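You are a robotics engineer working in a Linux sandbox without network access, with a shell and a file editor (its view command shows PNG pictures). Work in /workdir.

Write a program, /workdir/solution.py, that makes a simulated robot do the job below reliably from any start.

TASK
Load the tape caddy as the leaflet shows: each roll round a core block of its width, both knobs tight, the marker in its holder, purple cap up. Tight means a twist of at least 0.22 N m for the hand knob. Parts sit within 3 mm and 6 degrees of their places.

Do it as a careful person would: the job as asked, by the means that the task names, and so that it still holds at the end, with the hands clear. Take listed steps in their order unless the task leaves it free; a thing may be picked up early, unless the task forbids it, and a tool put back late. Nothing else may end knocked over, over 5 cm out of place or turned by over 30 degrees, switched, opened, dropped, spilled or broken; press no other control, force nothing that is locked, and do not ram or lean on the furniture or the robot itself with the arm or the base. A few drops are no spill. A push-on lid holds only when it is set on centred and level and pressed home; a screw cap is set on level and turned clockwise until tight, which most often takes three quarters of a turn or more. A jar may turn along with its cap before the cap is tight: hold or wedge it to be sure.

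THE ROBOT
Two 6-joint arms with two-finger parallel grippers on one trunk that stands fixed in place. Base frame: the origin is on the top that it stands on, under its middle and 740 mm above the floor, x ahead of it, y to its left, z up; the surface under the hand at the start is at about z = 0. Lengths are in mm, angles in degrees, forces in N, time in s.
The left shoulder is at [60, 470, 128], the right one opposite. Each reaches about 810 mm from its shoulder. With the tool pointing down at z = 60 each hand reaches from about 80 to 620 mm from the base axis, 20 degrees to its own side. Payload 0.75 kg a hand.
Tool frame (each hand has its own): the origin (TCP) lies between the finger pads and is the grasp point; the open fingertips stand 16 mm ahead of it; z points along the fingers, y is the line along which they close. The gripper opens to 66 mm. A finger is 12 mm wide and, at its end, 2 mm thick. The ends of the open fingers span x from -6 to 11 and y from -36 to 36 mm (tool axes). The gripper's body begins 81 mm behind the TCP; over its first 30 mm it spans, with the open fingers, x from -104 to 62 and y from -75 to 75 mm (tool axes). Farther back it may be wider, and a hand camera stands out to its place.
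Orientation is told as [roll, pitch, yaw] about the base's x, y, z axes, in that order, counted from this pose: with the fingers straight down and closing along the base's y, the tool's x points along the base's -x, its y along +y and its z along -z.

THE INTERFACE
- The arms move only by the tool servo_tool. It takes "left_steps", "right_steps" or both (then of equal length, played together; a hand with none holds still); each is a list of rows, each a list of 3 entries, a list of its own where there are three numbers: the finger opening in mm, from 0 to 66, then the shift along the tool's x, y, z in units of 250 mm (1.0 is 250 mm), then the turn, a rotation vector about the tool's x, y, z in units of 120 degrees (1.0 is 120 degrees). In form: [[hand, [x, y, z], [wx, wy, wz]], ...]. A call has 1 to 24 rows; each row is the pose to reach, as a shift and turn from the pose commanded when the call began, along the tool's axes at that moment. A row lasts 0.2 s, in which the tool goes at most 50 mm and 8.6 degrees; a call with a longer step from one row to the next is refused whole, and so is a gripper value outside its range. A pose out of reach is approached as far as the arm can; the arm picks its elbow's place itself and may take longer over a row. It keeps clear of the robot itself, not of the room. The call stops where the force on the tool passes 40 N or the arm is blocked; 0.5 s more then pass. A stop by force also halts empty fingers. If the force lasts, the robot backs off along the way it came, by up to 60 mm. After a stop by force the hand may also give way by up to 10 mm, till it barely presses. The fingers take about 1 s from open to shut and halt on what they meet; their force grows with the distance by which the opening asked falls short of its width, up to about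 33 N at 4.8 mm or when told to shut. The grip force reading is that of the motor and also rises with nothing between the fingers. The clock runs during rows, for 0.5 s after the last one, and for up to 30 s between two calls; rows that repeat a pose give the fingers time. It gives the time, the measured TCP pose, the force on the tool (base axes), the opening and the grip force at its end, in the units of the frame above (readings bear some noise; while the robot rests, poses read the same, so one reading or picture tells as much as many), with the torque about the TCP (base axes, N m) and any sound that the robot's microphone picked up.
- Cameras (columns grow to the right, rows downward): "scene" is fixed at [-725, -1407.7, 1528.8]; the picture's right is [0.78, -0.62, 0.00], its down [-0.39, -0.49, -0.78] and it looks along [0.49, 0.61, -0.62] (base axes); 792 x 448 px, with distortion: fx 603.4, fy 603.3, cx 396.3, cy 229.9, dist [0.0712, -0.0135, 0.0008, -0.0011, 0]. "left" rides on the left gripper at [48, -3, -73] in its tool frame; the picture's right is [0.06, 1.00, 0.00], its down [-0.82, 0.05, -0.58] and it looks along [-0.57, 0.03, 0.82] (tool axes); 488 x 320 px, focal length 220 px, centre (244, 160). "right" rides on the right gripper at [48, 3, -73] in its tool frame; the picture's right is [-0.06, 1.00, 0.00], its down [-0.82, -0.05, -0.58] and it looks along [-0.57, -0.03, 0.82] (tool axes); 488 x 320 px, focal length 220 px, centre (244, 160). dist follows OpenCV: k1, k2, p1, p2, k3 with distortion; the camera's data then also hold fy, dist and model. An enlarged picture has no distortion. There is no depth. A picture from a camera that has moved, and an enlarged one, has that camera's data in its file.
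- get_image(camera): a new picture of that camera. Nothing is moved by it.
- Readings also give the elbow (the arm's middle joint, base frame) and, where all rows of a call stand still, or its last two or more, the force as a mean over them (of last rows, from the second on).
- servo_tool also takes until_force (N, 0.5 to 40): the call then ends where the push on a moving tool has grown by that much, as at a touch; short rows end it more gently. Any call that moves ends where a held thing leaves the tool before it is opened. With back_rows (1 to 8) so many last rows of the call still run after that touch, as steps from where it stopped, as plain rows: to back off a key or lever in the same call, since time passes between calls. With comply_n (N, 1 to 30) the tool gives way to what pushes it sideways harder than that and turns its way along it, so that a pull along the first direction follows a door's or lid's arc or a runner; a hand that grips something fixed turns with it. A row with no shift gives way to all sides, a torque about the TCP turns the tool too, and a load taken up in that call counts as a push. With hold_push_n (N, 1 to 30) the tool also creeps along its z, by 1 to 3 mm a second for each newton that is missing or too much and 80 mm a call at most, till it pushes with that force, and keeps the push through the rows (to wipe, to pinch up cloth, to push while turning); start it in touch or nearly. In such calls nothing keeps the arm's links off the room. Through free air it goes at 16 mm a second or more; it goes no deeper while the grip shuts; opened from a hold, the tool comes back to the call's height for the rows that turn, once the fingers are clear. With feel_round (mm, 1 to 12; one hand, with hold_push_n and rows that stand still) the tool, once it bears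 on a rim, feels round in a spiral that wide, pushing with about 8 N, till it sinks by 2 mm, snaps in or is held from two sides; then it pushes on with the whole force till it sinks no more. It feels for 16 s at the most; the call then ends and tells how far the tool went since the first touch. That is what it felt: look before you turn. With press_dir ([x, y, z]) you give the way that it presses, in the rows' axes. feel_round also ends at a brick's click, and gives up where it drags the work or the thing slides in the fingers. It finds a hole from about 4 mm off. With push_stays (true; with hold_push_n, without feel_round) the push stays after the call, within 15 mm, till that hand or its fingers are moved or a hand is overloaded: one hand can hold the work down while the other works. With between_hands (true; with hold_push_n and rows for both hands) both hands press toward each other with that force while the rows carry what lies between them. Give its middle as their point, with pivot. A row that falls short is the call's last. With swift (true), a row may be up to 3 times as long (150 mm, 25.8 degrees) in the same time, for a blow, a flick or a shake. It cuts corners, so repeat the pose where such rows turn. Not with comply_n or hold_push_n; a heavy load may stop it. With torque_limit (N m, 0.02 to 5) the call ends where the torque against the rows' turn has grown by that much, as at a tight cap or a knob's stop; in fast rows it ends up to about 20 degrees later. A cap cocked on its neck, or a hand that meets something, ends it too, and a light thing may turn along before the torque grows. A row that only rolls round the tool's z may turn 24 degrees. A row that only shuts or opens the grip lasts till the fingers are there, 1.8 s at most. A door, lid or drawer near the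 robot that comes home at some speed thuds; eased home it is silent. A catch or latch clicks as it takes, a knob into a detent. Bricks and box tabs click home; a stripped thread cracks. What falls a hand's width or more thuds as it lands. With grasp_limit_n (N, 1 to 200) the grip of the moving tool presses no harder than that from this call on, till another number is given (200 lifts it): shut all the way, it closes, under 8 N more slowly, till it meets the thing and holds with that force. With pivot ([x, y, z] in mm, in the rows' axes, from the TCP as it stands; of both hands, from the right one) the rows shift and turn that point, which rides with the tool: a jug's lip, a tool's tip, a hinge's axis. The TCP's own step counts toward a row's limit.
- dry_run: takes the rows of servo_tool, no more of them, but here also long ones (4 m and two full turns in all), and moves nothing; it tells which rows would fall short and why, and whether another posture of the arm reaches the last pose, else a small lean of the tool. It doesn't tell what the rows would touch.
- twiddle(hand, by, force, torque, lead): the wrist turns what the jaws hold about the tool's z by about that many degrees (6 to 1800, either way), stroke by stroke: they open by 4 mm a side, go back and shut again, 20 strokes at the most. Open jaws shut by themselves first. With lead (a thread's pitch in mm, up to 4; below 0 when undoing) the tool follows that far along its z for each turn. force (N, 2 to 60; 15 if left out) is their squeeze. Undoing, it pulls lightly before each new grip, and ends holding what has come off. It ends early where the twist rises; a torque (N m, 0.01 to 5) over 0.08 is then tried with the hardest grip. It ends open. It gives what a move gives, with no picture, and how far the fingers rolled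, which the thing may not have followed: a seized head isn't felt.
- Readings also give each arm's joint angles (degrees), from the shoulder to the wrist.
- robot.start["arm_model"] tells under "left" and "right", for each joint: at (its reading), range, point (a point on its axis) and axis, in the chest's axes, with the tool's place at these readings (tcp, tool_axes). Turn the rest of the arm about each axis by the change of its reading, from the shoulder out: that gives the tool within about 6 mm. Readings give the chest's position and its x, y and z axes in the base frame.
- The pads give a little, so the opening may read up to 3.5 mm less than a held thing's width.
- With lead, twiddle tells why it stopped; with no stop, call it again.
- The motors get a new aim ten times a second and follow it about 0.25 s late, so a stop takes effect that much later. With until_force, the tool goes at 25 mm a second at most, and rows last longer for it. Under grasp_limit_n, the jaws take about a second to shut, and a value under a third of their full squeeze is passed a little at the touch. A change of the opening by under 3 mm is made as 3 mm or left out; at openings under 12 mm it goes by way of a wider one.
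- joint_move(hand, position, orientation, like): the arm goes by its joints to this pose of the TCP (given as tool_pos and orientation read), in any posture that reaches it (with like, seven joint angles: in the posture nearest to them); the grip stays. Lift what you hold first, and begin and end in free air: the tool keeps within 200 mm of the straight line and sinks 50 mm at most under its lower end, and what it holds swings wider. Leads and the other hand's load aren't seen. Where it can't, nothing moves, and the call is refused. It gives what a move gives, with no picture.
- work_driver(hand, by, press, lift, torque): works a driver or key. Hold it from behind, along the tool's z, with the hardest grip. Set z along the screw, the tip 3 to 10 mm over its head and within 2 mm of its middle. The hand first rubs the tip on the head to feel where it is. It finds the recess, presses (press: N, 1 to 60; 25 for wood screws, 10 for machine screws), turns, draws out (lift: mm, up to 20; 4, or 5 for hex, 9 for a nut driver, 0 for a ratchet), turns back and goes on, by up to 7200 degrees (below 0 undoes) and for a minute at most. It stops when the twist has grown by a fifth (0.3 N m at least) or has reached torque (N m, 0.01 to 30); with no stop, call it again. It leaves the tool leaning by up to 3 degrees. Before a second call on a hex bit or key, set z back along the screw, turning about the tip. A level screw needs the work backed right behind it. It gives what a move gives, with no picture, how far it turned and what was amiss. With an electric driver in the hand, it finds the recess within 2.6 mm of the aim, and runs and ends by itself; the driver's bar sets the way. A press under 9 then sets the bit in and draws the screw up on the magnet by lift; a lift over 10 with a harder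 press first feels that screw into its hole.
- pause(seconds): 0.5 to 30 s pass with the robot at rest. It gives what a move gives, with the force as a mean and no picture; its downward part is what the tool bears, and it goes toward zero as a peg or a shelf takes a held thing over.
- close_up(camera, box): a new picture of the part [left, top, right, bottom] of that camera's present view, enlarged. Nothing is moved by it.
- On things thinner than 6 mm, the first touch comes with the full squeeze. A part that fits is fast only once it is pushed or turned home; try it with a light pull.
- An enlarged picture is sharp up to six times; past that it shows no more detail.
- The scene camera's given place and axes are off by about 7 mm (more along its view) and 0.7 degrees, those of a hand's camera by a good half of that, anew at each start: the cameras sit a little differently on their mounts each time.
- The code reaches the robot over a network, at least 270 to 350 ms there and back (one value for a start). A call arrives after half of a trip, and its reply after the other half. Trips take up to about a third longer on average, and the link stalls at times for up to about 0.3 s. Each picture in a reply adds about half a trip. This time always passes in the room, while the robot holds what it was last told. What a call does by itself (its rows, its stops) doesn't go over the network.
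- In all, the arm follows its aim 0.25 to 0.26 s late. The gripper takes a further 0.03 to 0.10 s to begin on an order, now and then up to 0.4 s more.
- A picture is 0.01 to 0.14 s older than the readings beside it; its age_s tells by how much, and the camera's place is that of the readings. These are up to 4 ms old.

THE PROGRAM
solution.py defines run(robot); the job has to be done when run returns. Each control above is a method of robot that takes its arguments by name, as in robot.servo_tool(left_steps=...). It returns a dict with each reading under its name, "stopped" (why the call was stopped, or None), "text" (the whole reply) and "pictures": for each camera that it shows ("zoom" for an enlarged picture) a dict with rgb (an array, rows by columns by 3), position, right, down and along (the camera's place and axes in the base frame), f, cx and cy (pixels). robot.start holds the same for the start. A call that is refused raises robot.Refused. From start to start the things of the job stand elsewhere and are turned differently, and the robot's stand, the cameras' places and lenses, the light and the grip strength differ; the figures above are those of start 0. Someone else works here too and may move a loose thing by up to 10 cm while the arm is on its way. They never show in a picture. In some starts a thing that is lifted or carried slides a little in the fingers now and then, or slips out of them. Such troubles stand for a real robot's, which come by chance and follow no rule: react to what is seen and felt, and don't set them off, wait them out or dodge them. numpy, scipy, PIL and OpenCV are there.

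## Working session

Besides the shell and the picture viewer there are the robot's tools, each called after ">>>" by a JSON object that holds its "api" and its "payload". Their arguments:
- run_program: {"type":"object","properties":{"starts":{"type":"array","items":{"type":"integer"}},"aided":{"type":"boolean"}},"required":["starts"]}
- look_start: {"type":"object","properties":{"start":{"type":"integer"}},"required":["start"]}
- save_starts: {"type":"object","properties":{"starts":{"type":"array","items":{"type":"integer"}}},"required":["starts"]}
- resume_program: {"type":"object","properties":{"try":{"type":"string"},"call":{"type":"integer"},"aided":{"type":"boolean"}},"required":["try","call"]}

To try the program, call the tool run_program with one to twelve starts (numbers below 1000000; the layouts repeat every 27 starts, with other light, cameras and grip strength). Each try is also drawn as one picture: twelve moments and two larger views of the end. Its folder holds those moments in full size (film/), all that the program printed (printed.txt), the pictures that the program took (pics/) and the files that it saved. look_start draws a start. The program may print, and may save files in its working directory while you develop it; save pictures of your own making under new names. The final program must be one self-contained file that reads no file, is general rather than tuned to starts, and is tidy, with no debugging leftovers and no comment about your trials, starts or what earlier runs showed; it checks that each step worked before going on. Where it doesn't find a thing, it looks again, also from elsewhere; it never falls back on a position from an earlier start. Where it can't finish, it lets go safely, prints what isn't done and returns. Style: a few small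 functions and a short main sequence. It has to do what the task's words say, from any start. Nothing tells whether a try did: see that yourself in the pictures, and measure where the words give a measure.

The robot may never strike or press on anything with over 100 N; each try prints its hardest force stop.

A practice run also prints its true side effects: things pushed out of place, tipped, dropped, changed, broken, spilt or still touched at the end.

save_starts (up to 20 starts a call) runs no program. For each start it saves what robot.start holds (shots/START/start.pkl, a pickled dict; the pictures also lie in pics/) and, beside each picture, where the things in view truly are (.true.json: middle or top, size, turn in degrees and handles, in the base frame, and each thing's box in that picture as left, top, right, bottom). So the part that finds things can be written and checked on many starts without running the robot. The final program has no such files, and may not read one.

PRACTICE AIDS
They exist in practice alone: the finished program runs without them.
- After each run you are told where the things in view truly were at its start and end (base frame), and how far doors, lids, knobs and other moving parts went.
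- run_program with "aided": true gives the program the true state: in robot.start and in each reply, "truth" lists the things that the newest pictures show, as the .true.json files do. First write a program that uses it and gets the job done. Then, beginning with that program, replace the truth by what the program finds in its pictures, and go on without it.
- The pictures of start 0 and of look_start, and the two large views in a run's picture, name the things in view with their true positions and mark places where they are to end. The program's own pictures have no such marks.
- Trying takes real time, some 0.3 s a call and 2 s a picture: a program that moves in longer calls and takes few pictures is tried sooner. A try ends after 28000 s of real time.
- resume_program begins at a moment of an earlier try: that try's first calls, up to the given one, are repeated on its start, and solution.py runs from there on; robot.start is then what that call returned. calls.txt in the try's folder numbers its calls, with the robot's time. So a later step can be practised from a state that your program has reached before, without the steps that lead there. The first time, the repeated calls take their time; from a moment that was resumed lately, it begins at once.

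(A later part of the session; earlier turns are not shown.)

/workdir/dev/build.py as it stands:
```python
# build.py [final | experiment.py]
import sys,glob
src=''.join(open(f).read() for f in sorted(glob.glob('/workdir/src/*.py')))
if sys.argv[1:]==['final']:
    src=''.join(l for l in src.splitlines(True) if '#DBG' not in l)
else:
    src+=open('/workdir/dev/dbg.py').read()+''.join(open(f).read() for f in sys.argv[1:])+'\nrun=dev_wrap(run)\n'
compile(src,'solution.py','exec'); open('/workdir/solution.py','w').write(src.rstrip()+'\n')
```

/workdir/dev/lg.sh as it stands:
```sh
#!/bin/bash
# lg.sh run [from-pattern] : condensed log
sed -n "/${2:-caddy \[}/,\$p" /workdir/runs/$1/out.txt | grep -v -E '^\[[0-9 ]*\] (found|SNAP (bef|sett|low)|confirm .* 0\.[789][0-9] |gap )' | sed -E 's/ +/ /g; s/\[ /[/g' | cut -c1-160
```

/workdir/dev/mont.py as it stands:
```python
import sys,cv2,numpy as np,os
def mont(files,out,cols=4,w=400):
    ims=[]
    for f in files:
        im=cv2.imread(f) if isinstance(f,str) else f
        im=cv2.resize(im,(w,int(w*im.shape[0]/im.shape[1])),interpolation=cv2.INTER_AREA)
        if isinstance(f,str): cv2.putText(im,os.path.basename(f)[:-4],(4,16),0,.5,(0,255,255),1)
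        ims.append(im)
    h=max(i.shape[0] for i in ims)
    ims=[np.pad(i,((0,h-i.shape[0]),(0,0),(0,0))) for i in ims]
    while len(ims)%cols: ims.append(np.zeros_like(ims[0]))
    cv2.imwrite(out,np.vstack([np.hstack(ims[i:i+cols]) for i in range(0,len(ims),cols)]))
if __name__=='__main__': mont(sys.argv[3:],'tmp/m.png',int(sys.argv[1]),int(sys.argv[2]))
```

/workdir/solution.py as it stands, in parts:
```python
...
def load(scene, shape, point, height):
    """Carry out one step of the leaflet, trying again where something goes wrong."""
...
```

>>> {"api": "run_program", "payload": {"starts": [3,4,5,6]}}

```text
start 3: the program crashed; ended at 0 s after 0 calls; force stops 0; side effects: none; picture: runs/021_start3/film.png
truly, at the start (base frame, mm): caddy base middle [396.0, 3.0, 72.0], turned -85.0 degrees; thick core block middle [161.0, -252.0, 25.0], turned -96.0 degrees; blue court tape middle [253.0, 237.0, 31.0], turned -91.0 degrees; thin core block middle [446.0, -235.0, 19.0], turned -90.0 degrees; green court tape middle [312.0, 356.0, 19.0], turned -91.0 degrees; thick core block middle [310.0, -235.0, 31.0], turned -90.0 degrees; red court tape middle [445.0, 353.0, 31.0], turned -91.0 degrees; thick core block middle [514.0, -235.0, 31.0], turned -90.0 degrees; orange court tape middle [483.0, 232.0, 31.0], turned -91.0 degrees; thin core block middle [378.0, -235.0, 19.0], turned -90.0 degrees; yellow court tape middle [368.0, 235.0, 19.0], turned -91.0 degrees; carrying yoke middle [326.0, -326.0, 13.0], turned 8.0 degrees; chalk marker middle [508.0, -380.0, 65.0], turned -90.0 degrees; hand knob middle [388.0, -402.0, 17.0], turned -60.0 degrees; parts tray middle [378.0, -300.0, 13.0], turned -90.0 degrees; parts tray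 middle [369.0, 294.0, 8.0], turned -91.0 degrees
truly, at the end (base frame, mm): caddy base middle [396.0, 3.0, 72.0], turned -85.0 degrees; thick core block middle [161.0, -252.0, 25.0], turned -96.0 degrees; blue court tape middle [253.0, 237.0, 31.0], turned -91.0 degrees; thin core block middle [446.0, -235.0, 19.0], turned -90.0 degrees; green court tape middle [312.0, 356.0, 19.0], turned -91.0 degrees; thick core block middle [310.0, -235.0, 31.0], turned -90.0 degrees; red court tape middle [445.0, 353.0, 31.0], turned -91.0 degrees; thick core block middle [514.0, -235.0, 31.0], turned -90.0 degrees; orange court tape middle [483.0, 232.0, 31.0], turned -91.0 degrees; thin core block middle [378.0, -235.0, 19.0], turned -90.0 degrees; yellow court tape middle [368.0, 235.0, 19.0], turned -91.0 degrees; carrying yoke middle [326.0, -326.0, 13.0], turned 8.0 degrees; chalk marker middle [508.0, -380.0, 65.0], turned -90.0 degrees; hand knob middle [388.0, -402.0, 17.0], turned -60.0 degrees; parts tray middle [378.0, -300.0, 13.0], turned -90.0 degrees; parts tray middle [369.0, 294.0, 8.0], turned -91.0 degrees
Traceback (most recent call last):
  File "solution.py", line 1175, in run
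    rb=Log(robot)
  File "solution.py", line 1164, in __init__
    s.r=robot; s.log=[]; s.Refused=robot.Refused; s.start=robot.start; s.n=0; s.t=0; s.add('start',{},robot.start); _link[0]=s; s.snaps={}
                                                                                     ~~~~~^^^^^^^^^^^^^^^^^^^^^^^^
  File "solution.py", line 1168, in add
    s.log.append((n,k,d)); s.elbow=max(getattr(s,'elbow',0),r.get('left_elbow',[0,0,0])[1]); s.t=r.get('t',s.t)
                                   ~~~^^^^^^^^^^^^^^^^^^^^^^^^^^^^^^^^^^^^^^^^^^^^^^^^^^^^^
TypeError: '>' not supported between instances of 'float' and 'function'

start 4: the program crashed; ended at 0 s after 0 calls; force stops 0; side effects: none; picture: runs/021_start4/film.png
truly, at the start (base frame, mm): caddy base middle [385.0, 11.0, 72.0], turned -93.0 degrees; thick core block middle [251.0, -246.0, 31.0], turned 88.0 degrees; blue court tape middle [263.0, 240.0, 31.0], turned -90.0 degrees; thin core block middle [446.0, -235.0, 19.0], turned -90.0 degrees; green court tape middle [320.0, 360.0, 19.0], turned -90.0 degrees; thick core block middle [310.0, -235.0, 31.0], turned -90.0 degrees; red court tape middle [453.0, 360.0, 31.0], turned -90.0 degrees; thick core block middle [514.0, -235.0, 31.0], turned -90.0 degrees; orange court tape middle [493.0, 240.0, 31.0], turned -90.0 degrees; thin core block middle [378.0, -235.0, 19.0], turned -90.0 degrees; yellow court tape middle [378.0, 240.0, 19.0], turned -90.0 degrees; carrying yoke middle [348.0, -318.0, 13.0], turned 0.0 degrees; chalk marker middle [508.0, -380.0, 65.0], turned -90.0 degrees; hand knob middle [258.0, -380.0, 17.0], turned -90.0 degrees; hand knob middle [195.0, -462.0, 11.0], turned -17.0 degrees; parts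 tray middle [378.0, 300.0, 8.0], turned -90.0 degrees
truly, at the end (base frame, mm): caddy base middle [385.0, 11.0, 72.0], turned -93.0 degrees; thick core block middle [251.0, -246.0, 31.0], turned 88.0 degrees; blue court tape middle [263.0, 240.0, 31.0], turned -90.0 degrees; thin core block middle [446.0, -235.0, 19.0], turned -90.0 degrees; green court tape middle [320.0, 360.0, 19.0], turned -90.0 degrees; thick core block middle [310.0, -235.0, 31.0], turned -90.0 degrees; red court tape middle [453.0, 360.0, 31.0], turned -90.0 degrees; thick core block middle [514.0, -235.0, 31.0], turned -90.0 degrees; orange court tape middle [493.0, 240.0, 31.0], turned -90.0 degrees; thin core block middle [378.0, -235.0, 19.0], turned -90.0 degrees; yellow court tape middle [378.0, 240.0, 19.0], turned -90.0 degrees; carrying yoke middle [348.0, -318.0, 13.0], turned 0.0 degrees; chalk marker middle [508.0, -380.0, 65.0], turned -90.0 degrees; hand knob middle [258.0, -380.0, 17.0], turned -90.0 degrees; hand knob middle [195.0, -462.0, 11.0], turned -17.0 degrees; parts tray middle [378.0, 300.0, 8.0], turned -90.0 degrees
Traceback (most recent call last):
  File "solution.py", line 1175, in run
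    rb=Log(robot)
  File "solution.py", line 1164, in __init__
    s.r=robot; s.log=[]; s.Refused=robot.Refused; s.start=robot.start; s.n=0; s.t=0; s.add('start',{},robot.start); _link[0]=s; s.snaps={}
                                                                                     ~~~~~^^^^^^^^^^^^^^^^^^^^^^^^
  File "solution.py", line 1168, in add
    s.log.append((n,k,d)); s.elbow=max(getattr(s,'elbow',0),r.get('left_elbow',[0,0,0])[1]); s.t=r.get('t',s.t)
                                   ~~~^^^^^^^^^^^^^^^^^^^^^^^^^^^^^^^^^^^^^^^^^^^^^^^^^^^^^
TypeError: '>' not supported between instances of 'float' and 'function'

start 5: the program crashed; ended at 0 s after 0 calls; force stops 0; side effects: none; picture: runs/021_start5/film.png
truly, at the start (base frame, mm): caddy base middle [395.0, -9.0, 72.0], turned -88.0 degrees; thick core block middle [234.0, -472.0, 25.0], turned 41.0 degrees; blue court tape middle [263.0, 240.0, 31.0], turned -90.0 degrees; thin core block middle [446.0, -235.0, 19.0], turned -90.0 degrees; green court tape middle [320.0, 360.0, 19.0], turned -90.0 degrees; thick core block middle [310.0, -235.0, 31.0], turned -90.0 degrees; red court tape middle [453.0, 360.0, 31.0], turned -90.0 degrees; thick core block middle [514.0, -235.0, 31.0], turned -90.0 degrees; orange court tape middle [493.0, 240.0, 31.0], turned -90.0 degrees; thin core block middle [378.0, -235.0, 19.0], turned -90.0 degrees; yellow court tape middle [378.0, 240.0, 19.0], turned -90.0 degrees; carrying yoke middle [348.0, -318.0, 13.0], turned 0.0 degrees; chalk marker middle [508.0, -380.0, 65.0], turned -90.0 degrees; hand knob middle [231.0, -383.0, 17.0], turned 93.0 degrees; hand knob middle [392.0, -479.0, 11.0], turned 70.0 degrees; parts tray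 middle [378.0, -300.0, 13.0], turned -90.0 degrees
truly, at the end (base frame, mm): caddy base middle [395.0, -9.0, 72.0], turned -88.0 degrees; thick core block middle [234.0, -472.0, 25.0], turned 41.0 degrees; blue court tape middle [263.0, 240.0, 31.0], turned -90.0 degrees; thin core block middle [446.0, -235.0, 19.0], turned -90.0 degrees; green court tape middle [320.0, 360.0, 19.0], turned -90.0 degrees; thick core block middle [310.0, -235.0, 31.0], turned -90.0 degrees; red court tape middle [453.0, 360.0, 31.0], turned -90.0 degrees; thick core block middle [514.0, -235.0, 31.0], turned -90.0 degrees; orange court tape middle [493.0, 240.0, 31.0], turned -90.0 degrees; thin core block middle [378.0, -235.0, 19.0], turned -90.0 degrees; yellow court tape middle [378.0, 240.0, 19.0], turned -90.0 degrees; carrying yoke middle [348.0, -318.0, 13.0], turned 0.0 degrees; chalk marker middle [508.0, -380.0, 65.0], turned -90.0 degrees; hand knob middle [231.0, -383.0, 17.0], turned 93.0 degrees; hand knob middle [392.0, -479.0, 11.0], turned 70.0 degrees; parts tray middle [378.0, -300.0, 13.0], turned -90.0 degrees
Traceback (most recent call last):
  File "solution.py", line 1175, in run
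    rb=Log(robot)
  File "solution.py", line 1164, in __init__
    s.r=robot; s.log=[]; s.Refused=robot.Refused; s.start=robot.start; s.n=0; s.t=0; s.add('start',{},robot.start); _link[0]=s; s.snaps={}
                                                                                     ~~~~~^^^^^^^^^^^^^^^^^^^^^^^^
  File "solution.py", line 1168, in add
    s.log.append((n,k,d)); s.elbow=max(getattr(s,'elbow',0),r.get('left_elbow',[0,0,0])[1]); s.t=r.get('t',s.t)
                                   ~~~^^^^^^^^^^^^^^^^^^^^^^^^^^^^^^^^^^^^^^^^^^^^^^^^^^^^^
TypeError: '>' not supported between instances of 'float' and 'function'

start 6: the program crashed; ended at 0 s after 0 calls; force stops 0; side effects: none; picture: runs/021_start6/film.png
truly, at the start (base frame, mm): caddy base middle [392.0, 4.0, 72.0], turned -93.0 degrees; thick core block middle [363.0, -478.0, 25.0], turned -169.0 degrees; blue court tape middle [233.0, 245.0, 31.0], turned -92.0 degrees; thin core block middle [446.0, -235.0, 19.0], turned -90.0 degrees; green court tape middle [295.0, 362.0, 19.0], turned -92.0 degrees; thick core block middle [265.0, -239.0, 31.0], turned -5.0 degrees; red court tape middle [428.0, 357.0, 31.0], turned -92.0 degrees; thick core block middle [514.0, -235.0, 31.0], turned -90.0 degrees; orange court tape middle [463.0, 235.0, 31.0], turned -92.0 degrees; thin core block middle [378.0, -235.0, 19.0], turned -90.0 degrees; yellow court tape middle [348.0, 240.0, 19.0], turned -92.0 degrees; carrying yoke middle [348.0, -318.0, 13.0], turned 0.0 degrees; chalk marker middle [508.0, -380.0, 65.0], turned -90.0 degrees; hand knob middle [285.0, -378.0, 17.0], turned 140.0 degrees; parts tray middle [378.0, -300.0, 13.0], turned -90.0 degrees; parts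 tray middle [350.0, 300.0, 8.0], turned -92.0 degrees
truly, at the end (base frame, mm): caddy base middle [392.0, 4.0, 72.0], turned -93.0 degrees; thick core block middle [363.0, -478.0, 25.0], turned -169.0 degrees; blue court tape middle [233.0, 245.0, 31.0], turned -92.0 degrees; thin core block middle [446.0, -235.0, 19.0], turned -90.0 degrees; green court tape middle [295.0, 362.0, 19.0], turned -92.0 degrees; thick core block middle [265.0, -239.0, 31.0], turned -5.0 degrees; red court tape middle [428.0, 357.0, 31.0], turned -92.0 degrees; thick core block middle [514.0, -235.0, 31.0], turned -90.0 degrees; orange court tape middle [463.0, 235.0, 31.0], turned -92.0 degrees; thin core block middle [378.0, -235.0, 19.0], turned -90.0 degrees; yellow court tape middle [348.0, 240.0, 19.0], turned -92.0 degrees; carrying yoke middle [348.0, -318.0, 13.0], turned 0.0 degrees; chalk marker middle [508.0, -380.0, 65.0], turned -90.0 degrees; hand knob middle [285.0, -378.0, 17.0], turned 140.0 degrees; parts tray middle [378.0, -300.0, 13.0], turned -90.0 degrees; parts tray middle [350.0, 300.0, 8.0], turned -92.0 degrees
Traceback (most recent call last):
  File "solution.py", line 1175, in run
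    rb=Log(robot)
  File "solution.py", line 1164, in __init__
    s.r=robot; s.log=[]; s.Refused=robot.Refused; s.start=robot.start; s.n=0; s.t=0; s.add('start',{},robot.start); _link[0]=s; s.snaps={}
                                                                                     ~~~~~^^^^^^^^^^^^^^^^^^^^^^^^
  File "solution.py", line 1168, in add
    s.log.append((n,k,d)); s.elbow=max(getattr(s,'elbow',0),r.get('left_elbow',[0,0,0])[1]); s.t=r.get('t',s.t)
                                   ~~~^^^^^^^^^^^^^^^^^^^^^^^^^^^^^^^^^^^^^^^^^^^^^^^^^^^^^
TypeError: '>' not supported between instances of 'float' and 'function'
```

```bash
cd /workdir && sed -i "s/s.elbow=max(getattr(s,'elbow',0),/s.elbow=max(vars(s).get('elbow',0),/" dev/dbg.py && python3 dev/build.py && python3 - <<'E'
import runpy,pickle
g=runpy.run_path('solution.py')
class R:
    Refused=KeyError; start=pickle.load(open('shots/0/start.pkl','rb'))
    def servo_tool(s,**k): raise RuntimeError('reached servo')
import os; os.chdir('tmp'); g['run'](R())
E
```

```text
= self.follow(poses):
                  ~~~~~~~~~~~^^^^^^^
  File "solution.py", line 504, in follow
    return self.command("servo_tool", **self.rows(poses), **options)["stopped"]
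           ~~~~~~~~~~~~^^^^^^^^^^^^^^^^^^^^^^^^^^^^^^^^^^^^^^^^^^^^^
  File "solution.py", line 496, in command
    reply = self.link.call(control, **arguments)
  File "solution.py", line 409, in call
    reply = getattr(self.robot, control)(**arguments)
  File "solution.py", line 1171, in f
    r=getattr(s.r,n)(**k); s.n+=1; s.add(n,k,r); return r
  File "<stdin>", line 5, in servo_tool
RuntimeError: reached servo
```

>>> {"api": "run_program", "payload": {"starts": [3,4,5,6]}}

```text
start 3: the program ran to its end; ended at 345 s after 209 calls; force stops 0; side effects: none; picture: runs/022_start3/film.png
truly, at the start (base frame, mm): caddy base middle [396.0, 3.0, 72.0], turned -85.0 degrees; thick core block middle [161.0, -252.0, 25.0], turned -96.0 degrees; blue court tape middle [253.0, 237.0, 31.0], turned -91.0 degrees; thin core block middle [446.0, -235.0, 19.0], turned -90.0 degrees; green court tape middle [312.0, 356.0, 19.0], turned -91.0 degrees; thick core block middle [310.0, -235.0, 31.0], turned -90.0 degrees; red court tape middle [445.0, 353.0, 31.0], turned -91.0 degrees; thick core block middle [514.0, -235.0, 31.0], turned -90.0 degrees; orange court tape middle [483.0, 232.0, 31.0], turned -91.0 degrees; thin core block middle [378.0, -235.0, 19.0], turned -90.0 degrees; yellow court tape middle [368.0, 235.0, 19.0], turned -91.0 degrees; carrying yoke middle [326.0, -326.0, 13.0], turned 8.0 degrees; chalk marker middle [508.0, -380.0, 65.0], turned -90.0 degrees; hand knob middle [388.0, -402.0, 17.0], turned -60.0 degrees; parts tray middle [378.0, -300.0, 13.0], turned -90.0 degrees; parts tray middle [369.0, 294.0, 8.0], turned -91.0 degrees
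truly, at the end (base frame, mm): caddy base middle [396.0, 3.0, 72.0], turned -85.0 degrees; thick core block middle [406.0, 80.0, 43.0], turned -83.0 degrees; blue court tape middle [253.0, 237.0, 31.0], turned -91.0 degrees; thin core block middle [421.0, -69.0, 31.0], turned -85.0 degrees; green court tape middle [312.0, 356.0, 19.0], turned -91.0 degrees; thick core block middle [310.0, -235.0, 31.0], turned -90.0 degrees; red court tape middle [445.0, 353.0, 31.0], turned -91.0 degrees; thick core block middle [514.0, -235.0, 31.0], turned -89.0 degrees; orange court tape middle [483.0, 232.0, 31.0], turned -91.0 degrees; thin core block middle [378.0, -235.0, 19.0], turned -90.0 degrees; yellow court tape middle [368.0, 235.0, 19.0], turned -91.0 degrees; carrying yoke middle [326.0, -326.0, 13.0], turned 8.0 degrees; chalk marker middle [508.0, -380.0, 65.0], turned -90.0 degrees; hand knob middle [388.0, -402.0, 17.0], turned -60.0 degrees; parts tray middle [378.0, -300.0, 13.0], turned -90.0 degrees; parts tray middle [369.0, 294.0, 8.0], turned -91.0 degrees
Trying again: the left arm was stopped: stopped in row 5 (left hand): the arm was blocked (upper arm on something outside); the commanded pose is now the measured one
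Trying again: the left arm was stopped: stopped in row 8 (left hand): the arm was blocked (upper arm on something outside); the commanded pose is now the measured one
Trying again: the left arm was stopped: stopped in row 8 (left hand): the arm was blocked (upper arm on something outside); the commanded pose is now the measured one
Trying again: the left arm was stopped: stopped in row 8 (left hand): the arm was blocked (upper arm on something outside); the commanded pose is now the measured one
Trying again: the left arm was stopped: stopped in row 8 (left hand): the arm was blocked (upper arm on something outside); the commanded pose is now the measured one
Trying again: the left arm was stopped: stopped in row 8 (left hand): the arm was blocked (upper arm on something outside); the commanded pose is now the measured one
Not finished: the blue tape could not be put in its place. Not in place: blue tape, green tape, thick core block, thick core block, red tape, orange tape, thin core block, yellow tape, yoke, hand knob, hand knob, marker.

start 4: the program ran to its end; ended at 571 s after 347 calls; force stops 0; side effects: none; picture: runs/022_start4/film.png
truly, at the start (base frame, mm): caddy base middle [385.0, 11.0, 72.0], turned -93.0 degrees; thick core block middle [251.0, -246.0, 31.0], turned 88.0 degrees; blue court tape middle [263.0, 240.0, 31.0], turned -90.0 degrees; thin core block middle [446.0, -235.0, 19.0], turned -90.0 degrees; green court tape middle [320.0, 360.0, 19.0], turned -90.0 degrees; thick core block middle [310.0, -235.0, 31.0], turned -90.0 degrees; red court tape middle [453.0, 360.0, 31.0], turned -90.0 degrees; thick core block middle [514.0, -235.0, 31.0], turned -90.0 degrees; orange court tape middle [493.0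, 240.0, 31.0], turned -90.0 degrees; thin core block middle [378.0, -235.0, 19.0], turned -90.0 degrees; yellow court tape middle [378.0, 240.0, 19.0], turned -90.0 degrees; carrying yoke middle [348.0, -318.0, 13.0], turned 0.0 degrees; chalk marker middle [508.0, -380.0, 65.0], turned -90.0 degrees; hand knob middle [258.0, -380.0, 17.0], turned -90.0 degrees; hand knob middle [195.0, -462.0, 11.0], turned -17.0 degrees; parts tray middle [378.0, 300.0, 8.0], turned -90.0 degrees
truly, at the end (base frame, mm): caddy base middle [385.0, 11.0, 72.0], turned -93.0 degrees; thick core block middle [407.0, 84.0, 43.0], turned 87.0 degrees; blue court tape middle [407.0, 84.0, 43.0], turned -121.0 degrees; thin core block middle [400.0, -64.0, 31.0], turned -92.0 degrees; green court tape middle [400.0, -64.0, 31.0], turned -134.0 degrees; red court tape middle [453.0, 360.0, 31.0], turned -90.0 degrees; thick core block middle [568.0, -236.0, 29.0], turned -86.0 degrees; thin core block middle [378.0, -235.0, 19.0], turned -90.0 degrees; yellow court tape middle [378.0, 240.0, 19.0], turned -90.0 degrees; carrying yoke middle [348.0, -318.0, 13.0], turned 0.0 degrees; chalk marker middle [508.0, -380.0, 65.0], turned -90.0 degrees; hand knob middle [258.0, -380.0, 17.0], turned -90.0 degrees; hand knob middle [195.0, -462.0, 11.0], turned -17.0 degrees; parts tray middle [378.0, -300.0, 13.0], turned -90.0 degrees; parts tray middle [378.0, 300.0, 8.0], turned -90.0 degrees
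Trying again: the left arm was stopped: stopped in row 5 (left hand): the arm was blocked (upper arm on something outside); the commanded pose is now the measured one
Trying again: the right arm was stopped: stopped in row 4 (right hand): the held thing left the tool; the commanded pose is now the measured one
Not finished: the thick core block was not found standing anywhere. Not in place: thick core block, red tape, orange tape, thin core block, yellow tape, yoke, hand knob, hand knob, marker.

start 5: the program ran to its end; ended at 1332 s after 749 calls; force stops 0; side effects: none; picture: runs/022_start5/film.png
truly, at the start (base frame, mm): caddy base middle [395.0, -9.0, 72.0], turned -88.0 degrees; thick core block middle [234.0, -472.0, 25.0], turned 41.0 degrees; blue court tape middle [263.0, 240.0, 31.0], turned -90.0 degrees; thin core block middle [446.0, -235.0, 19.0], turned -90.0 degrees; green court tape middle [320.0, 360.0, 19.0], turned -90.0 degrees; thick core block middle [310.0, -235.0, 31.0], turned -90.0 degrees; red court tape middle [453.0, 360.0, 31.0], turned -90.0 degrees; thick core block middle [514.0, -235.0, 31.0], turned -90.0 degrees; orange court tape middle [493.0, 240.0, 31.0], turned -90.0 degrees; thin core block middle [378.0, -235.0, 19.0], turned -90.0 degrees; yellow court tape middle [378.0, 240.0, 19.0], turned -90.0 degrees; carrying yoke middle [348.0, -318.0, 13.0], turned 0.0 degrees; chalk marker middle [508.0, -380.0, 65.0], turned -90.0 degrees; hand knob middle [231.0, -383.0, 17.0], turned 93.0 degrees; hand knob middle [392.0, -479.0, 11.0], turned 70.0 degrees; parts tray middle [378.0, -300.0, 13.0], turned -90.0 degrees
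truly, at the end (base frame, mm): caddy base middle [388.0, -11.0, 72.0], turned -88.0 degrees; thick core block middle [404.0, 64.0, 43.0], turned 92.0 degrees; blue court tape middle [404.0, 63.0, 43.0], turned -116.0 degrees; green court tape middle [408.0, -84.0, 31.0], turned -129.0 degrees; thick core block middle [404.0, 64.0, 93.0], turned -88.0 degrees; red court tape middle [404.0, 64.0, 93.0], turned -160.0 degrees; thick core block middle [409.0, -85.0, 68.0], turned -86.0 degrees; orange court tape middle [410.0, -85.0, 68.0], turned -131.0 degrees; thin core block middle [409.0, -85.0, 106.0], turned -88.0 degrees; yellow court tape middle [410.0, -85.0, 106.0], turned -102.0 degrees; carrying yoke middle [407.0, -9.0, 128.0], turned 92.0 degrees; chalk marker middle [330.0, -13.0, 77.0], turned -46.0 degrees; hand knob middle [404.0, 65.0, 145.0], turned -46.0 degrees; hand knob middle [409.0, -85.0, 145.0], turned 176.0 degrees; parts tray middle [378.0, 300.0, 8.0], turned -90.0 degrees; parts tray middle [377.0, -300.0, 13.0], turned -90.0 degrees
Trying again: the caddy was not where it had been
Trying again: the caddy was not where it had been
Trying again: the caddy was not where it had been
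The caddy is loaded.

start 6: the program ran to its end; ended at 443 s after 258 calls; force stops 0; side effects: none; picture: runs/022_start6/film.png
truly, at the start (base frame, mm): caddy base middle [392.0, 4.0, 72.0], turned -93.0 degrees; thick core block middle [363.0, -478.0, 25.0], turned -169.0 degrees; blue court tape middle [233.0, 245.0, 31.0], turned -92.0 degrees; thin core block middle [446.0, -235.0, 19.0], turned -90.0 degrees; green court tape middle [295.0, 362.0, 19.0], turned -92.0 degrees; thick core block middle [265.0, -239.0, 31.0], turned -5.0 degrees; red court tape middle [428.0, 357.0, 31.0], turned -92.0 degrees; thick core block middle [514.0, -235.0, 31.0], turned -90.0 degrees; orange court tape middle [463.0, 235.0, 31.0], turned -92.0 degrees; thin core block middle [378.0, -235.0, 19.0], turned -90.0 degrees; yellow court tape middle [348.0, 240.0, 19.0], turned -92.0 degrees; carrying yoke middle [348.0, -318.0, 13.0], turned 0.0 degrees; chalk marker middle [508.0, -380.0, 65.0], turned -90.0 degrees; hand knob middle [285.0, -378.0, 17.0], turned 140.0 degrees; parts tray middle [378.0, -300.0, 13.0], turned -90.0 degrees; parts tray middle [350.0, 300.0, 8.0], turned -92.0 degrees
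truly, at the end (base frame, mm): caddy base middle [392.0, 4.0, 72.0], turned -93.0 degrees; thick core block middle [363.0, -478.0, 25.0], turned -169.0 degrees; blue court tape middle [233.0, 245.0, 31.0], turned -92.0 degrees; thin core block middle [406.0, -72.0, 31.0], turned -92.0 degrees; green court tape middle [295.0, 362.0, 19.0], turned -92.0 degrees; thick core block middle [414.0, 78.0, 43.0], turned 87.0 degrees; red court tape middle [428.0, 357.0, 31.0], turned -92.0 degrees; thick core block middle [514.0, -235.0, 31.0], turned -90.0 degrees; orange court tape middle [463.0, 235.0, 31.0], turned -92.0 degrees; thin core block middle [378.0, -235.0, 19.0], turned -90.0 degrees; yellow court tape middle [348.0, 240.0, 19.0], turned -92.0 degrees; carrying yoke middle [348.0, -318.0, 13.0], turned 0.0 degrees; chalk marker middle [508.0, -380.0, 65.0], turned -90.0 degrees; hand knob middle [147.0, -281.0, 11.0], turned -178.0 degrees; hand knob middle [285.0, -378.0, 17.0], turned 140.0 degrees; parts tray middle [350.0, 300.0, 8.0], turned -92.0 degrees
Trying again: the thin core block did not go down
Trying again: the thin core block did not go down
Trying again: the thin core block did not go down
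Trying again: the left arm was stopped: stopped in row 5 (left hand): the arm was blocked (upper arm on something outside); the commanded pose is now the measured one
Trying again: the left arm was stopped: stopped in row 8 (left hand): the arm was blocked (upper arm on something outside); the commanded pose is now the measured one
Trying again: the left arm was stopped: stopped in row 8 (left hand): the arm was blocked (upper arm on something outside); the commanded pose is now the measured one
Trying again: the left arm was stopped: stopped in row 8 (left hand): the arm was blocked (upper arm on something outside); the commanded pose is now the measured one
Trying again: the left arm was stopped: stopped in row 8 (left hand): the arm was blocked (upper arm on something outside); the commanded pose is now the measured one
Trying again: the left arm was stopped: stopped in row 8 (left hand): the arm was blocked (upper arm on something outside); the commanded pose is now the measured one
Not finished: the blue tape could not be put in its place. Not in place: blue tape, green tape, thick core block, thick core block, red tape, orange tape, thin core block, yellow tape, yoke, hand knob, hand knob, marker.
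```

```bash
cd /workdir && echo "== 4"; dev/lg.sh 022_start4 "SNAP step 2" | grep -v settle | sed -n '1,12p'; dev/lg.sh 022_start4 "SNAP step 5" | grep -v settle;  echo "== 6"; dev/lg.sh 022_start6 "caddy \[" | head -60; grep -E "^\[[0-9 ]*\] (left|right) " runs/022_start6/out.txt; echo "== 5"; grep -B6 -A3 TROUBLE runs/022_start5/out.txt | sed -E 's/ +/ /g' | cut -c1-150; tail -qn1 runs/022*/out.txt
```

```text
== 4
[141 249] SNAP step 2
[145 254] pick left blue tape [224.51 218.61 53.79] -61.62
[146 256] stopped left stopped in row 5 (left hand): the arm was blocked (upper arm on something outside); the commanded pose is now [213.83 249.7 259.05] [-0.8
[146 256] TROUBLE the left arm was stopped: stopped in row 5 (left hand): the arm was blocked (upper arm on something outside); the commanded pose is now the me
[146 256] SNAP trouble
[157 270] pick left blue tape [224.73 218.72 53.88] -61.63
[163 280] feel [-1.43 0.39 1.25 0.05 -0.13 0.01] [0.5, 0.4, 2.8]
[164 281] feel [-1.31 -0.51 -0.09 -0.07 0.1 -0.16] [0.2, -0.1, 3.5]
[167 285] regard blue tape 0.90 [0.6 0.04 -0.45 0.03 0.11 0. ] 13.30
[170 289] regard blue tape 0.93 [-0.15 0.29 0.22 -0.02 -0.13 -0.07] 13.30
[170 289] caddy_in 0.81 [-0.58 0.19 0. 0. 0. 0.09]
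[172 291] regard blue tape 0.83 [-0.13 -0.32 -0.41 -0.05 -0.08 0.02] 13.30
[276 460] SNAP step 5
[280 465] pick right thick core block [514.21 -236.15 51.22] 90.12
[286 475] feel [0.25 0.36 -0.8 0.21 -0.29 0.03] [-2.3, -0.9, 2.0]
[287 476] feel [-0.96 0.33 -0.38 0.08 -0.28 -0.04] [-0.2, -0.9, 2.2]
[290 480] regard thick core block 0.82 [-1.17 -0.42 1.13 -0.39 -0.18 -0.36] 33.10
[291 482] stopped right stopped in row 4 (right hand): the held thing left the tool; the commanded pose is now the measured one [508.47 -237.8 199.89] [1.0, 0.1
[291 482] TROUBLE the right arm was stopped: stopped in row 4 (right hand): the held thing left the tool; the commanded pose is now the measured one
[291 482] SNAP trouble
[347 570] GAVE UP the thick core block was not found standing anywhere
[347 570] max elbow y 545.00
== 6
[65 96] caddy [395.94 4.22 0. ] -3.04
[65 96] SNAP step 0
[67 96] pick right thick core block [271.53 -239.56 51.23] -4.88
[73 136] feel [-0.62 -0.38 0.44 0.02 0.08 0.17] [0.1, 0.0, 3.1]
[74 137] feel [0.31 0.4 -0.98 -0.1 0.17 0.13] [-0.1, 0.2, 3.0]
[77 140] regard thick core block 0.87 [-0.29 0.08 -0.55 -0.45 0.26 -0.01] 33.00
[81 150] feel [-1.1 -1.28 -3.53 0.1 -0.14 -0.13] [1.4, 1.4, 9.1]
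[88 160] pick left thick core block [206.09 0.75 45.24] -89.87
[94 170] feel [0.66 -1.06 0.75 0.06 -0.22 0.01] [-0.1, 1.5, 2.9]
[95 172] feel [1.01 -1.85 5.58 -0.6 -0.32 -0.09] [-3.2, 5.9, 0.3]
[98 175] regard thick core block 0.93 [-0.87 -1.09 0.17 -0.13 -0.27 0.03] 33.00
[102 181] regard thick core block 0.92 [-0.15 0.03 -0.03 0. -0.21 0.08] 33.00
[102 181] caddy_in 0.86 [-0.49 0.6 0.03 0. -0. -0.15]
[104 187] settle [1.42 -1.26 0. 0.04 0.12 -0.18]
[105 189] settle [-0.9 0.48 -0.13 -0. -0.09 0.13]
[106 191] settle [-0.99 0.88 0.39 -0.01 -0.09 0.13]
[107 194] settle [-0.43 0.63 -1.38 -0.18 -0.05 -0.09]
[108 200] feel [0.57 0.15 -14.78 1.07 0.98 0.06] [-1.3, 2.9, 4.4]
[109 202] feel [0.85 0.02 2. 0.17 -0.04 0.05] [-3.1, 1.6, 0.9]
[113 207] caddy_in 0.85 [-0.73 1.87 0.04 -0. -0. 0.03]
[113 207] placed thick core block 0.86 [-0.29 -0.82 -0.12 -0.45 -0.08 -0.25]
[113 207] SNAP step 1
[117 212] pick right thin core block [450.27 -235.6 30.95] 90.11
[123 222] feel [-0.16 2.59 -0.74 -0.17 -0. 0.41] [0.5, -0.4, 1.8]
[124 223] feel [2.88 -0.89 2.5 0.3 -0.57 -0.33] [-2.8, -1.3, 2.0]
[127 226] regard thin core block 0.89 [-0.38 3.75 0.62 -0.17 -0.84 -0.13] 33.00
[131 232] regard thin core block 0.85 [-0.23 -0.44 -0.01 -0.04 -0.19 -0.01] 33.00
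[131 232] caddy_in 0.66 [-0.98 -0.41 -0.01 -0. -0.01 0.23]
[133 238] settle [-0.07 -0.94 2.1 0.11 -0.15 0.33]
[134 240] settle [-0.65 -1.18 -1.33 -0.06 0.15 0.13]
[135 243] settle [0.54 1.77 1.67 0.03 -0.05 0.04]
[136 245] settle [1.52 0.84 -2.53 -0.06 0.05 -0.11]
[137 248] settle [0.28 -0.01 4.53 0.02 -0.33 -0.05]
[138 250] settle [-1.97 0.52 -3.35 -0.24 0.34 -0.11]
[140 255] stopped right stopped in row 9 (right hand): the force on the tool changed by as much as was asked; the commanded pose now l [407.66 -67.91 143.98] [-
[140 255] feel [1.54 -1.56 -82.42 0.04 -0.13 -0.23] [-4.1, -5.2, -2.4]
[141 258] stopped right stopped in row 7 (right hand): the force on the tool changed by as much as was asked; the commanded pose now l [409.26 -66.05 139.32] [1
[141 258] feel [-0.05 -3.42 -77.77 -1.23 0.43 0.17] [1.0, 1.0, 2.3]
[142 258] TROUBLE the thin core block did not go down
[142 258] SNAP trouble
[144 260] regard thin core block 0.81 [1.03 -0.11 -4.5 0.4 4.22 0.98] 33.00
[147 263] regard thin core block 0.87 [-0.3 0.13 0.38 -0.53 -0.68 0. ] 33.00
[147 263] caddy_in 0.63 [-0.72 -0.64 -0. -0. -0.01 0.18]
[149 268] settle [-0.21 0.74 2.9 0.08 -0.17 -0.08]
[150 271] settle [0.98 0.82 -1.54 -0.22 0.13 0.13]
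[151 273] settle [0.27 -1.09 -2.01 -0.31 0.13 -0.06]
[152 275] settle [-0.57 0.31 -0.96 -0.02 0.21 0.08]
[153 278] stopped right stopped in row 9 (right hand): the force on the tool changed by as much as was asked; the commanded pose now l [406.88 -67.42 141.33] [-
[153 278] feel [2.38 -1.48 -81.76 -0.21 -0.14 -0.22] [-5.2, -4.3, -2.4]
[154 280] stopped right stopped in row 6 (right hand): the force on the tool changed by as much as was asked; the commanded pose now l [407.84 -68.23 139.84] [-
[154 280] feel [1.42 -0.67 -80.27 -0.11 0.04 0.14] [-5.4, -4.8, -2.4]
[155 280] TROUBLE the thin core block did not go down
[155 280] SNAP trouble
[157 282] regard thin core block 0.83 [0.47 0.54 -0.69 -0.52 2.93 -0.06] 33.00
[160 285] regard thin core block 0.83 [-0.27 -0.19 -0.07 0.12 -0.04 0.01] 33.00
[160 285] caddy_in 0.67 [-1.16 -0.33 -0.01 -0. -0.01 0.13]
[162 291] settle [0.6 0.7 -0.41 0.23 0.08 -0.06]
[163 294] settle [0.35 -2.6 1.43 -0.19 -0.17 -0.09]
[164 296] settle [-1.56 0.01 -1.2 -0.27 0.2 0.28]
[165 298] settle [-0.3 0.42 -0.86 -0.08 -0.18 0.02]
[65 96] left [ 1.64  0.58 -0.21 -4.84 -1.31  5.35 -0.32  0.18] [-1.62 -2.62 -5.05] [0.1  0.17 0.13]
[65 96] right [ 0.6   0.62 -0.07 -1.79 -1.47 -0.62 -0.22  0.16] [ 7.3  -4.38 -7.14] [-0.12  0.16 -0.03]
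== 5
[578 990] feel [-0.29 0.02 -0.34 -0.12 -0.27 -0.22] [0.7, 0.5, 3.0]
[579 992] gap 30.80 30.10
[581 994] regard hand knob 0.87 [-0.02 0.36 0.45 -0.39 -0.6 -0.58] 30.80
[585 1003] regard hand knob 0.91 [ 0.83 -0.23 0.88 1.88 3.01 0.79] 30.80
[585 1003] caddy_in 0.46 [-1.94 1.25 0. 0. 0. 1.42]
[595 1020] search_caddy [0.38 0.45 0.4 0.31]
[595 1020] TROUBLE the caddy was not where it had been
[595 1020] SNAP trouble
[597 1022] regard hand knob 0.86 [-0.43 0.46 -0.19 -1.5 -1.69 -0.87] 30.80
[602 1034] regard hand knob 0.89 [-0.18 -0.47 0.7 1.56 -0.08 0.82] 30.80
[602 1034] caddy_in 0.36 [-0.18 -0.58 0. 0. 0. 0.27]
[612 1051] search_caddy [0.45 0.54 0.39 0.3 ]
[612 1051] TROUBLE the caddy was not where it had been
[612 1051] SNAP trouble
[614 1054] regard hand knob 0.86 [ 0.09 0.45 -0.66 -1.5 0.04 -0.65] 30.80
[619 1065] regard hand knob 0.92 [ 0.32 -0.43 -0.16 1.16 2.02 0.89] 30.80
[619 1065] caddy_in 0.48 [-0.47 -1.5 0. 0. -0. -0.07]
[629 1082] search_caddy [0.62 0.58 0.4 0.35]
[629 1082] TROUBLE the caddy was not where it had been
[629 1082] SNAP trouble
[631 1085] regard hand knob 0.86 [ 0.28 0.19 1.81 -1.34 0.71 -0.73] 30.80
[636 1097] regard hand knob 0.88 [ 0.43 -0.02 -0.48 0.57 2.06 0.88] 30.80
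[209 345] max elbow y 545.10
[347 570] max elbow y 545.00
[749 1332] max elbow y 544.10
[258 443] max elbow y 545.10
```

View /workdir/runs/022_start4/film.png

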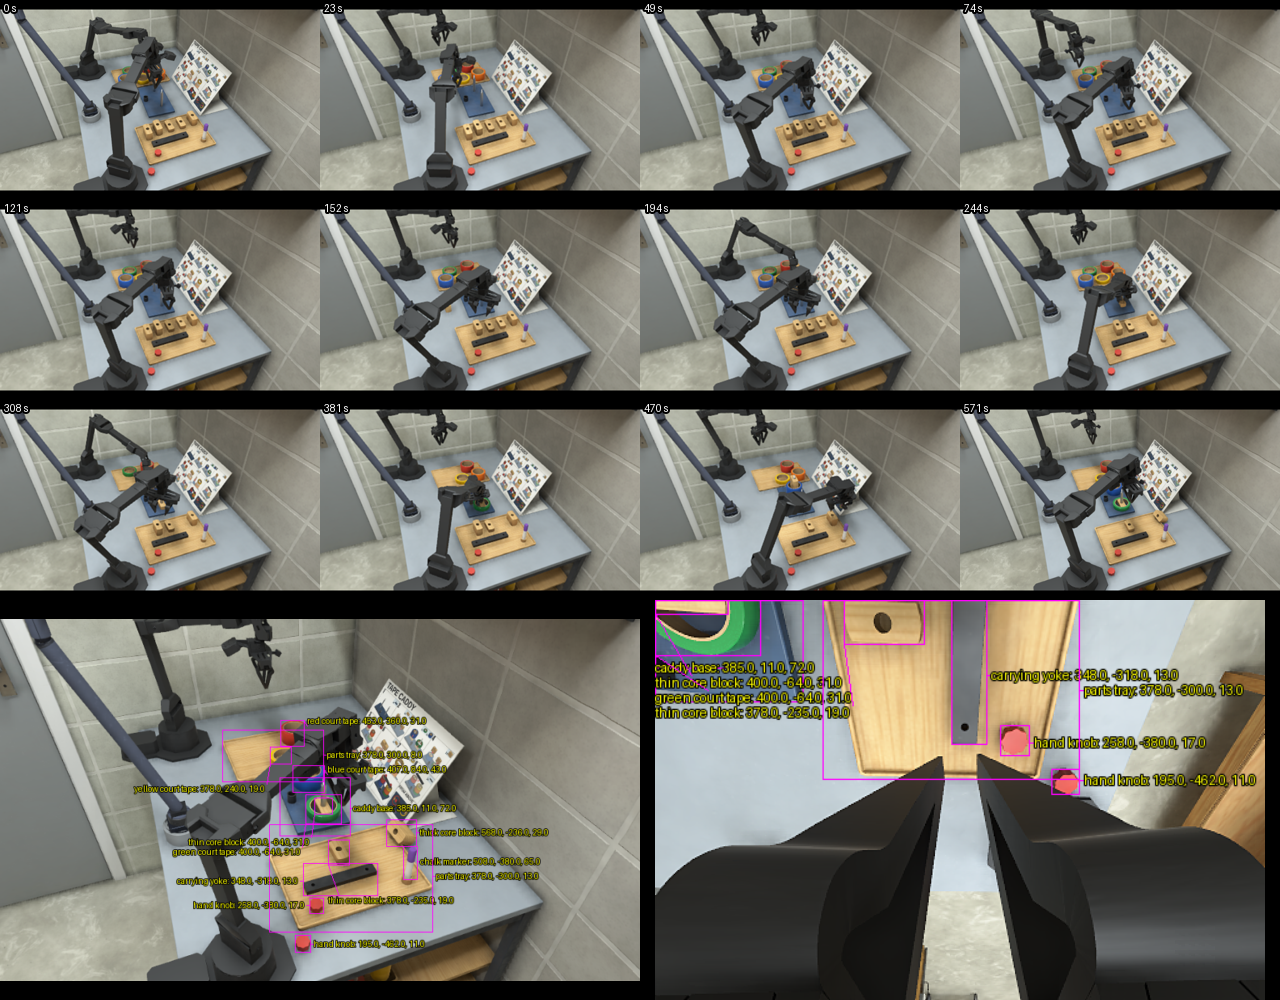

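```bash
cd /workdir && for r in 019_start1 019_start3 022_start3 022_start4 022_start5 022_start6; do echo $r; grep -E "^\[[0-9 ]*\] (left|right) " runs/$r/out.txt | sed -E 's/ +/ /g'; done; dev/lg.sh 022_start5 "SNAP step 11" | grep -E "knob|thread|settle|tight" | head -50; grep -h placed runs/022_start[45]/out.txt | grep tape | sed -E 's/ +/ /g'; python3 dev/mont.py 2 976 runs/022_start6/ov/0131_regard.jpg runs/022_start6/ov/0113_placed.jpg $(ls runs/022_start6/ov/*placed.jpg | tail -1) runs/022_start6/ov/0122_confirm.jpg
```

```text
019_start1
[65 102] left [-1.15 -0.52 0.3 0.14 2.18 1.65 0.08 0. ] [3.98 5.28 2.18] [-0.27 -0.12 -0.13]
[65 102] right [ 0.11 -0.53 -0.08 2.52 -2.12 -0.06 0.43 -0.24] [-1.04 -3.21 2.88] [-0.12 0.26 0.08]
019_start3
[65 96] left [-0.53 -0.85 0.16 2.43 0.35 -2.68 0.41 -0.09] [-1.5 -0.41 7.52] [-0.28 -0.16 0.17]
[65 96] right [-1.26 -0.55 0.23 2.14 2.44 -0.94 0.24 -0.09] [-0.86 -3.39 -0.81] [-0.01 -0.18 -0.17]
022_start3
[65 95] left [-0.51 -0.75 0.3 2.41 0.18 -2.69 0.35 -0.07] [-1.53 -0.24 6.42] [-0.26 -0.18 0.2 ]
[65 95] right [-1.27 -0.57 0.37 2.13 2.33 -0.88 0.24 -0.1 ] [-0.78 -3.52 -1.32] [-0.02 -0.21 -0.22]
022_start4
[65 94] left [ 0.46 -0.13 0.37 -1.07 -0.88 -1.97 0.09 0.06] [ 3.39 -3.17 -3.8 ] [0.02 0.27 0.21]
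[65 94] right [ 1.52 0.68 -0.33 -4.35 0.33 -0.82 -0.18 0.04] [ 1.05 -2.34 0.85] [-0.19 -0.07 -0.22]
022_start5
[64 92] left [ 0.67 -0.13 0.35 -2.08 -1.37 2.56 0.09 0.04] [ 3.69 -0.48 -3.56] [-0.11 -0.14 -0.02]
[64 92] right [ 0.03 0.24 -0.21 -0.06 -0.26 0.2 -0.05 0.02] [-7.41 -5.81 7.98] [-0.15 -0.5 0.1 ]
022_start6
[65 96] left [ 1.64 0.58 -0.21 -4.84 -1.31 5.35 -0.32 0.18] [-1.62 -2.62 -5.05] [0.1 0.17 0.13]
[65 96] right [ 0.6 0.62 -0.07 -1.79 -1.47 -0.62 -0.22 0.16] [ 7.3 -4.38 -7.14] [-0.12 0.16 -0.03]
[451 735] pick right hand knob [233.35 -382.42 28.78] 25.98
[461 750] regard hand knob 0.89 [-0.22 0.41 0.13 0.5 -0.64 0.24] 30.80
[471 768] pick left hand knob [205.19 -0.14 23. ] -67.31
[481 783] regard hand knob 0.91 [-0.97 2.44 1.19 -0.27 -1.2 -0.1 ] 30.80
[484 791] regard hand knob 0.90 [0.63 -0.36 0.77 0.57 2.34 0.17] 30.80
[486 795] settle [-4.21 -2.43 7.36 -1.09 -0.34 -0.66]
[487 797] settle [2.15 1.9 4.79 -0.39 -0.29 0.06]
[488 800] settle [1.48 0.14 3.18 0. -0.26 -0.01]
[489 802] settle [0.13 -0.44 1.55 -0.04 0.14 0.09]
[493 812] thread 0.81 0.35 [-0.39 0.29 -2.55 -0.58 0.8 -2.74 -0.07 0.83 -2.92]
[498 821] knob 0.95 [412.12 67.89 140.04] [-3.22 -1.28 20.19]
[500 826] settle [0.36 -0.24 -0.58 0.04 -0.02 -0.06]
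[507 841] knob 0.92 [411.81 67.98 139.34] [-1.16 -0.15 25.08]
[514 857] knob 0.91 [411.75 67.97 138.55] [-1.22 -1.81 25.06]
[521 873] knob 0.93 [410.9 68.2 137.76] [-1.18 -1.18 25.94]
[528 888] knob 0.93 [409.71 68.71 137.08] [-0.81 0.2 28.52]
[530 894] settle [0.42 -0.67 0.46 0.05 0.05 0.4 ]
[537 909] knob 0.93 [408.84 69.05 136.23] [-1.72 0.06 28. ]
[539 914] settle [0.27 0.13 -0. 0.17 0.02 0.16]
[546 929] knob 0.93 [408.71 69. 135.61] [-1.4 -1.41 25.73]
[553 945] knob 0.94 [408.12 69.14 134.73] [-1.29 -0.52 26.38]
[560 961] knob 0.91 [407.43 69.59 133.65] [-1.45 0.84 30.07]
[562 966] settle [0.65 0.75 -0.89 0.17 0.1 -0.23]
[565 971] tight 133.65 []
[571 979] pick right hand knob [394.35 -478.53 22.94] 2.51
[581 994] regard hand knob 0.87 [-0.02 0.36 0.45 -0.39 -0.6 -0.58] 30.80
[585 1003] regard hand knob 0.91 [0.83 -0.23 0.88 1.88 3.01 0.79] 30.80
[597 1022] regard hand knob 0.86 [-0.43 0.46 -0.19 -1.5 -1.69 -0.87] 30.80
[602 1034] regard hand knob 0.89 [-0.18 -0.47 0.7 1.56 -0.08 0.82] 30.80
[614 1054] regard hand knob 0.86 [0.09 0.45 -0.66 -1.5 0.04 -0.65] 30.80
[619 1065] regard hand knob 0.92 [0.32 -0.43 -0.16 1.16 2.02 0.89] 30.80
[631 1085] regard hand knob 0.86 [0.28 0.19 1.81 -1.34 0.71 -0.73] 30.80
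[636 1097] regard hand knob 0.88 [0.43 -0.02 -0.48 0.57 2.06 0.88] 30.80
[638 1099] settle [-1.76 3.71 -16.97 0.75 0.16 0.17]
[639 1100] settle [-4.27 4.71 -5.45 1.6 -0.75 -0.3 ]
[640 1101] settle [-3.96 5.22 -4.04 1.75 -0.92 -0.31]
[641 1102] settle [-3.96 5.42 -3.84 1.87 -0.99 -0.42]
[642 1103] settle [-4.16 5.72 -4.95 1.87 -0.99 -0.42]
[643 1104] settle [-3.86 6.22 -8.75 1.7 -0.73 -0.21]
[648 1117] thread 0.64 0.88 [-0.23 -1.52 -0.63 -1.53 -0.89 -1.04 -0.63 -0.13 -1.38]
[653 1125] knob 0.93 [417.01 -81.06 140.76] [-1.53 -0.1 16.63]
[655 1131] settle [-0.72 0.13 -0.91 0.1 0.34 -0.1 ]
[662 1147] knob 0.90 [417.38 -81.21 140.33] [2.72 1.07 26.73]
[669 1162] knob 0.87 [416.36 -81.69 139.51] [1.55 1.41 26.26]
[676 1178] knob 0.92 [416.03 -81.87 138.87] [0.78 0.28 29. ]
[678 1184] settle [1.69 0.02 0.59 -0.12 -0. -0.12]
[679 1186] settle [0.69 0.22 -0.2 0.07 -0.06 -0.03]
[686 1202] knob 0.89 [415.05 -82.38 138.11] [0.03 0.37 24.87]
[693 1219] knob 0.90 [414.89 -82.33 137.62] [0.2 0.47 26.86]
[700 1235] knob 0.88 [414.16 -82.68 136.53] [-0.27 0.6 28.64]
[182 313] placed blue tape 0.95 [-0.17 -1.75 -0.49 -0.26 0.07 -0. ]
[228 383] placed green tape 0.93 [ 0.44 0.68 -0.13 0.1 -0.18 0. ]
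[163 286] placed blue tape 0.95 [ 0.59 -2.11 -0.41 -0.34 -0.21 -0. ]
[208 356] placed green tape 0.91 [-0.36 1.08 -0.19 0.24 -0.13 0. ]
[308 518] placed red tape 0.96 [ 0.85 -2.15 -0.05 -0.12 0.11 0. ]
[355 591] placed orange tape 0.95 [0.46 0.68 0.57 0.64 1.07 0. ]
[426 699] placed yellow tape 0.98 [ 1.54 -0.17 0.18 0.27 0.54 -0. ]
```

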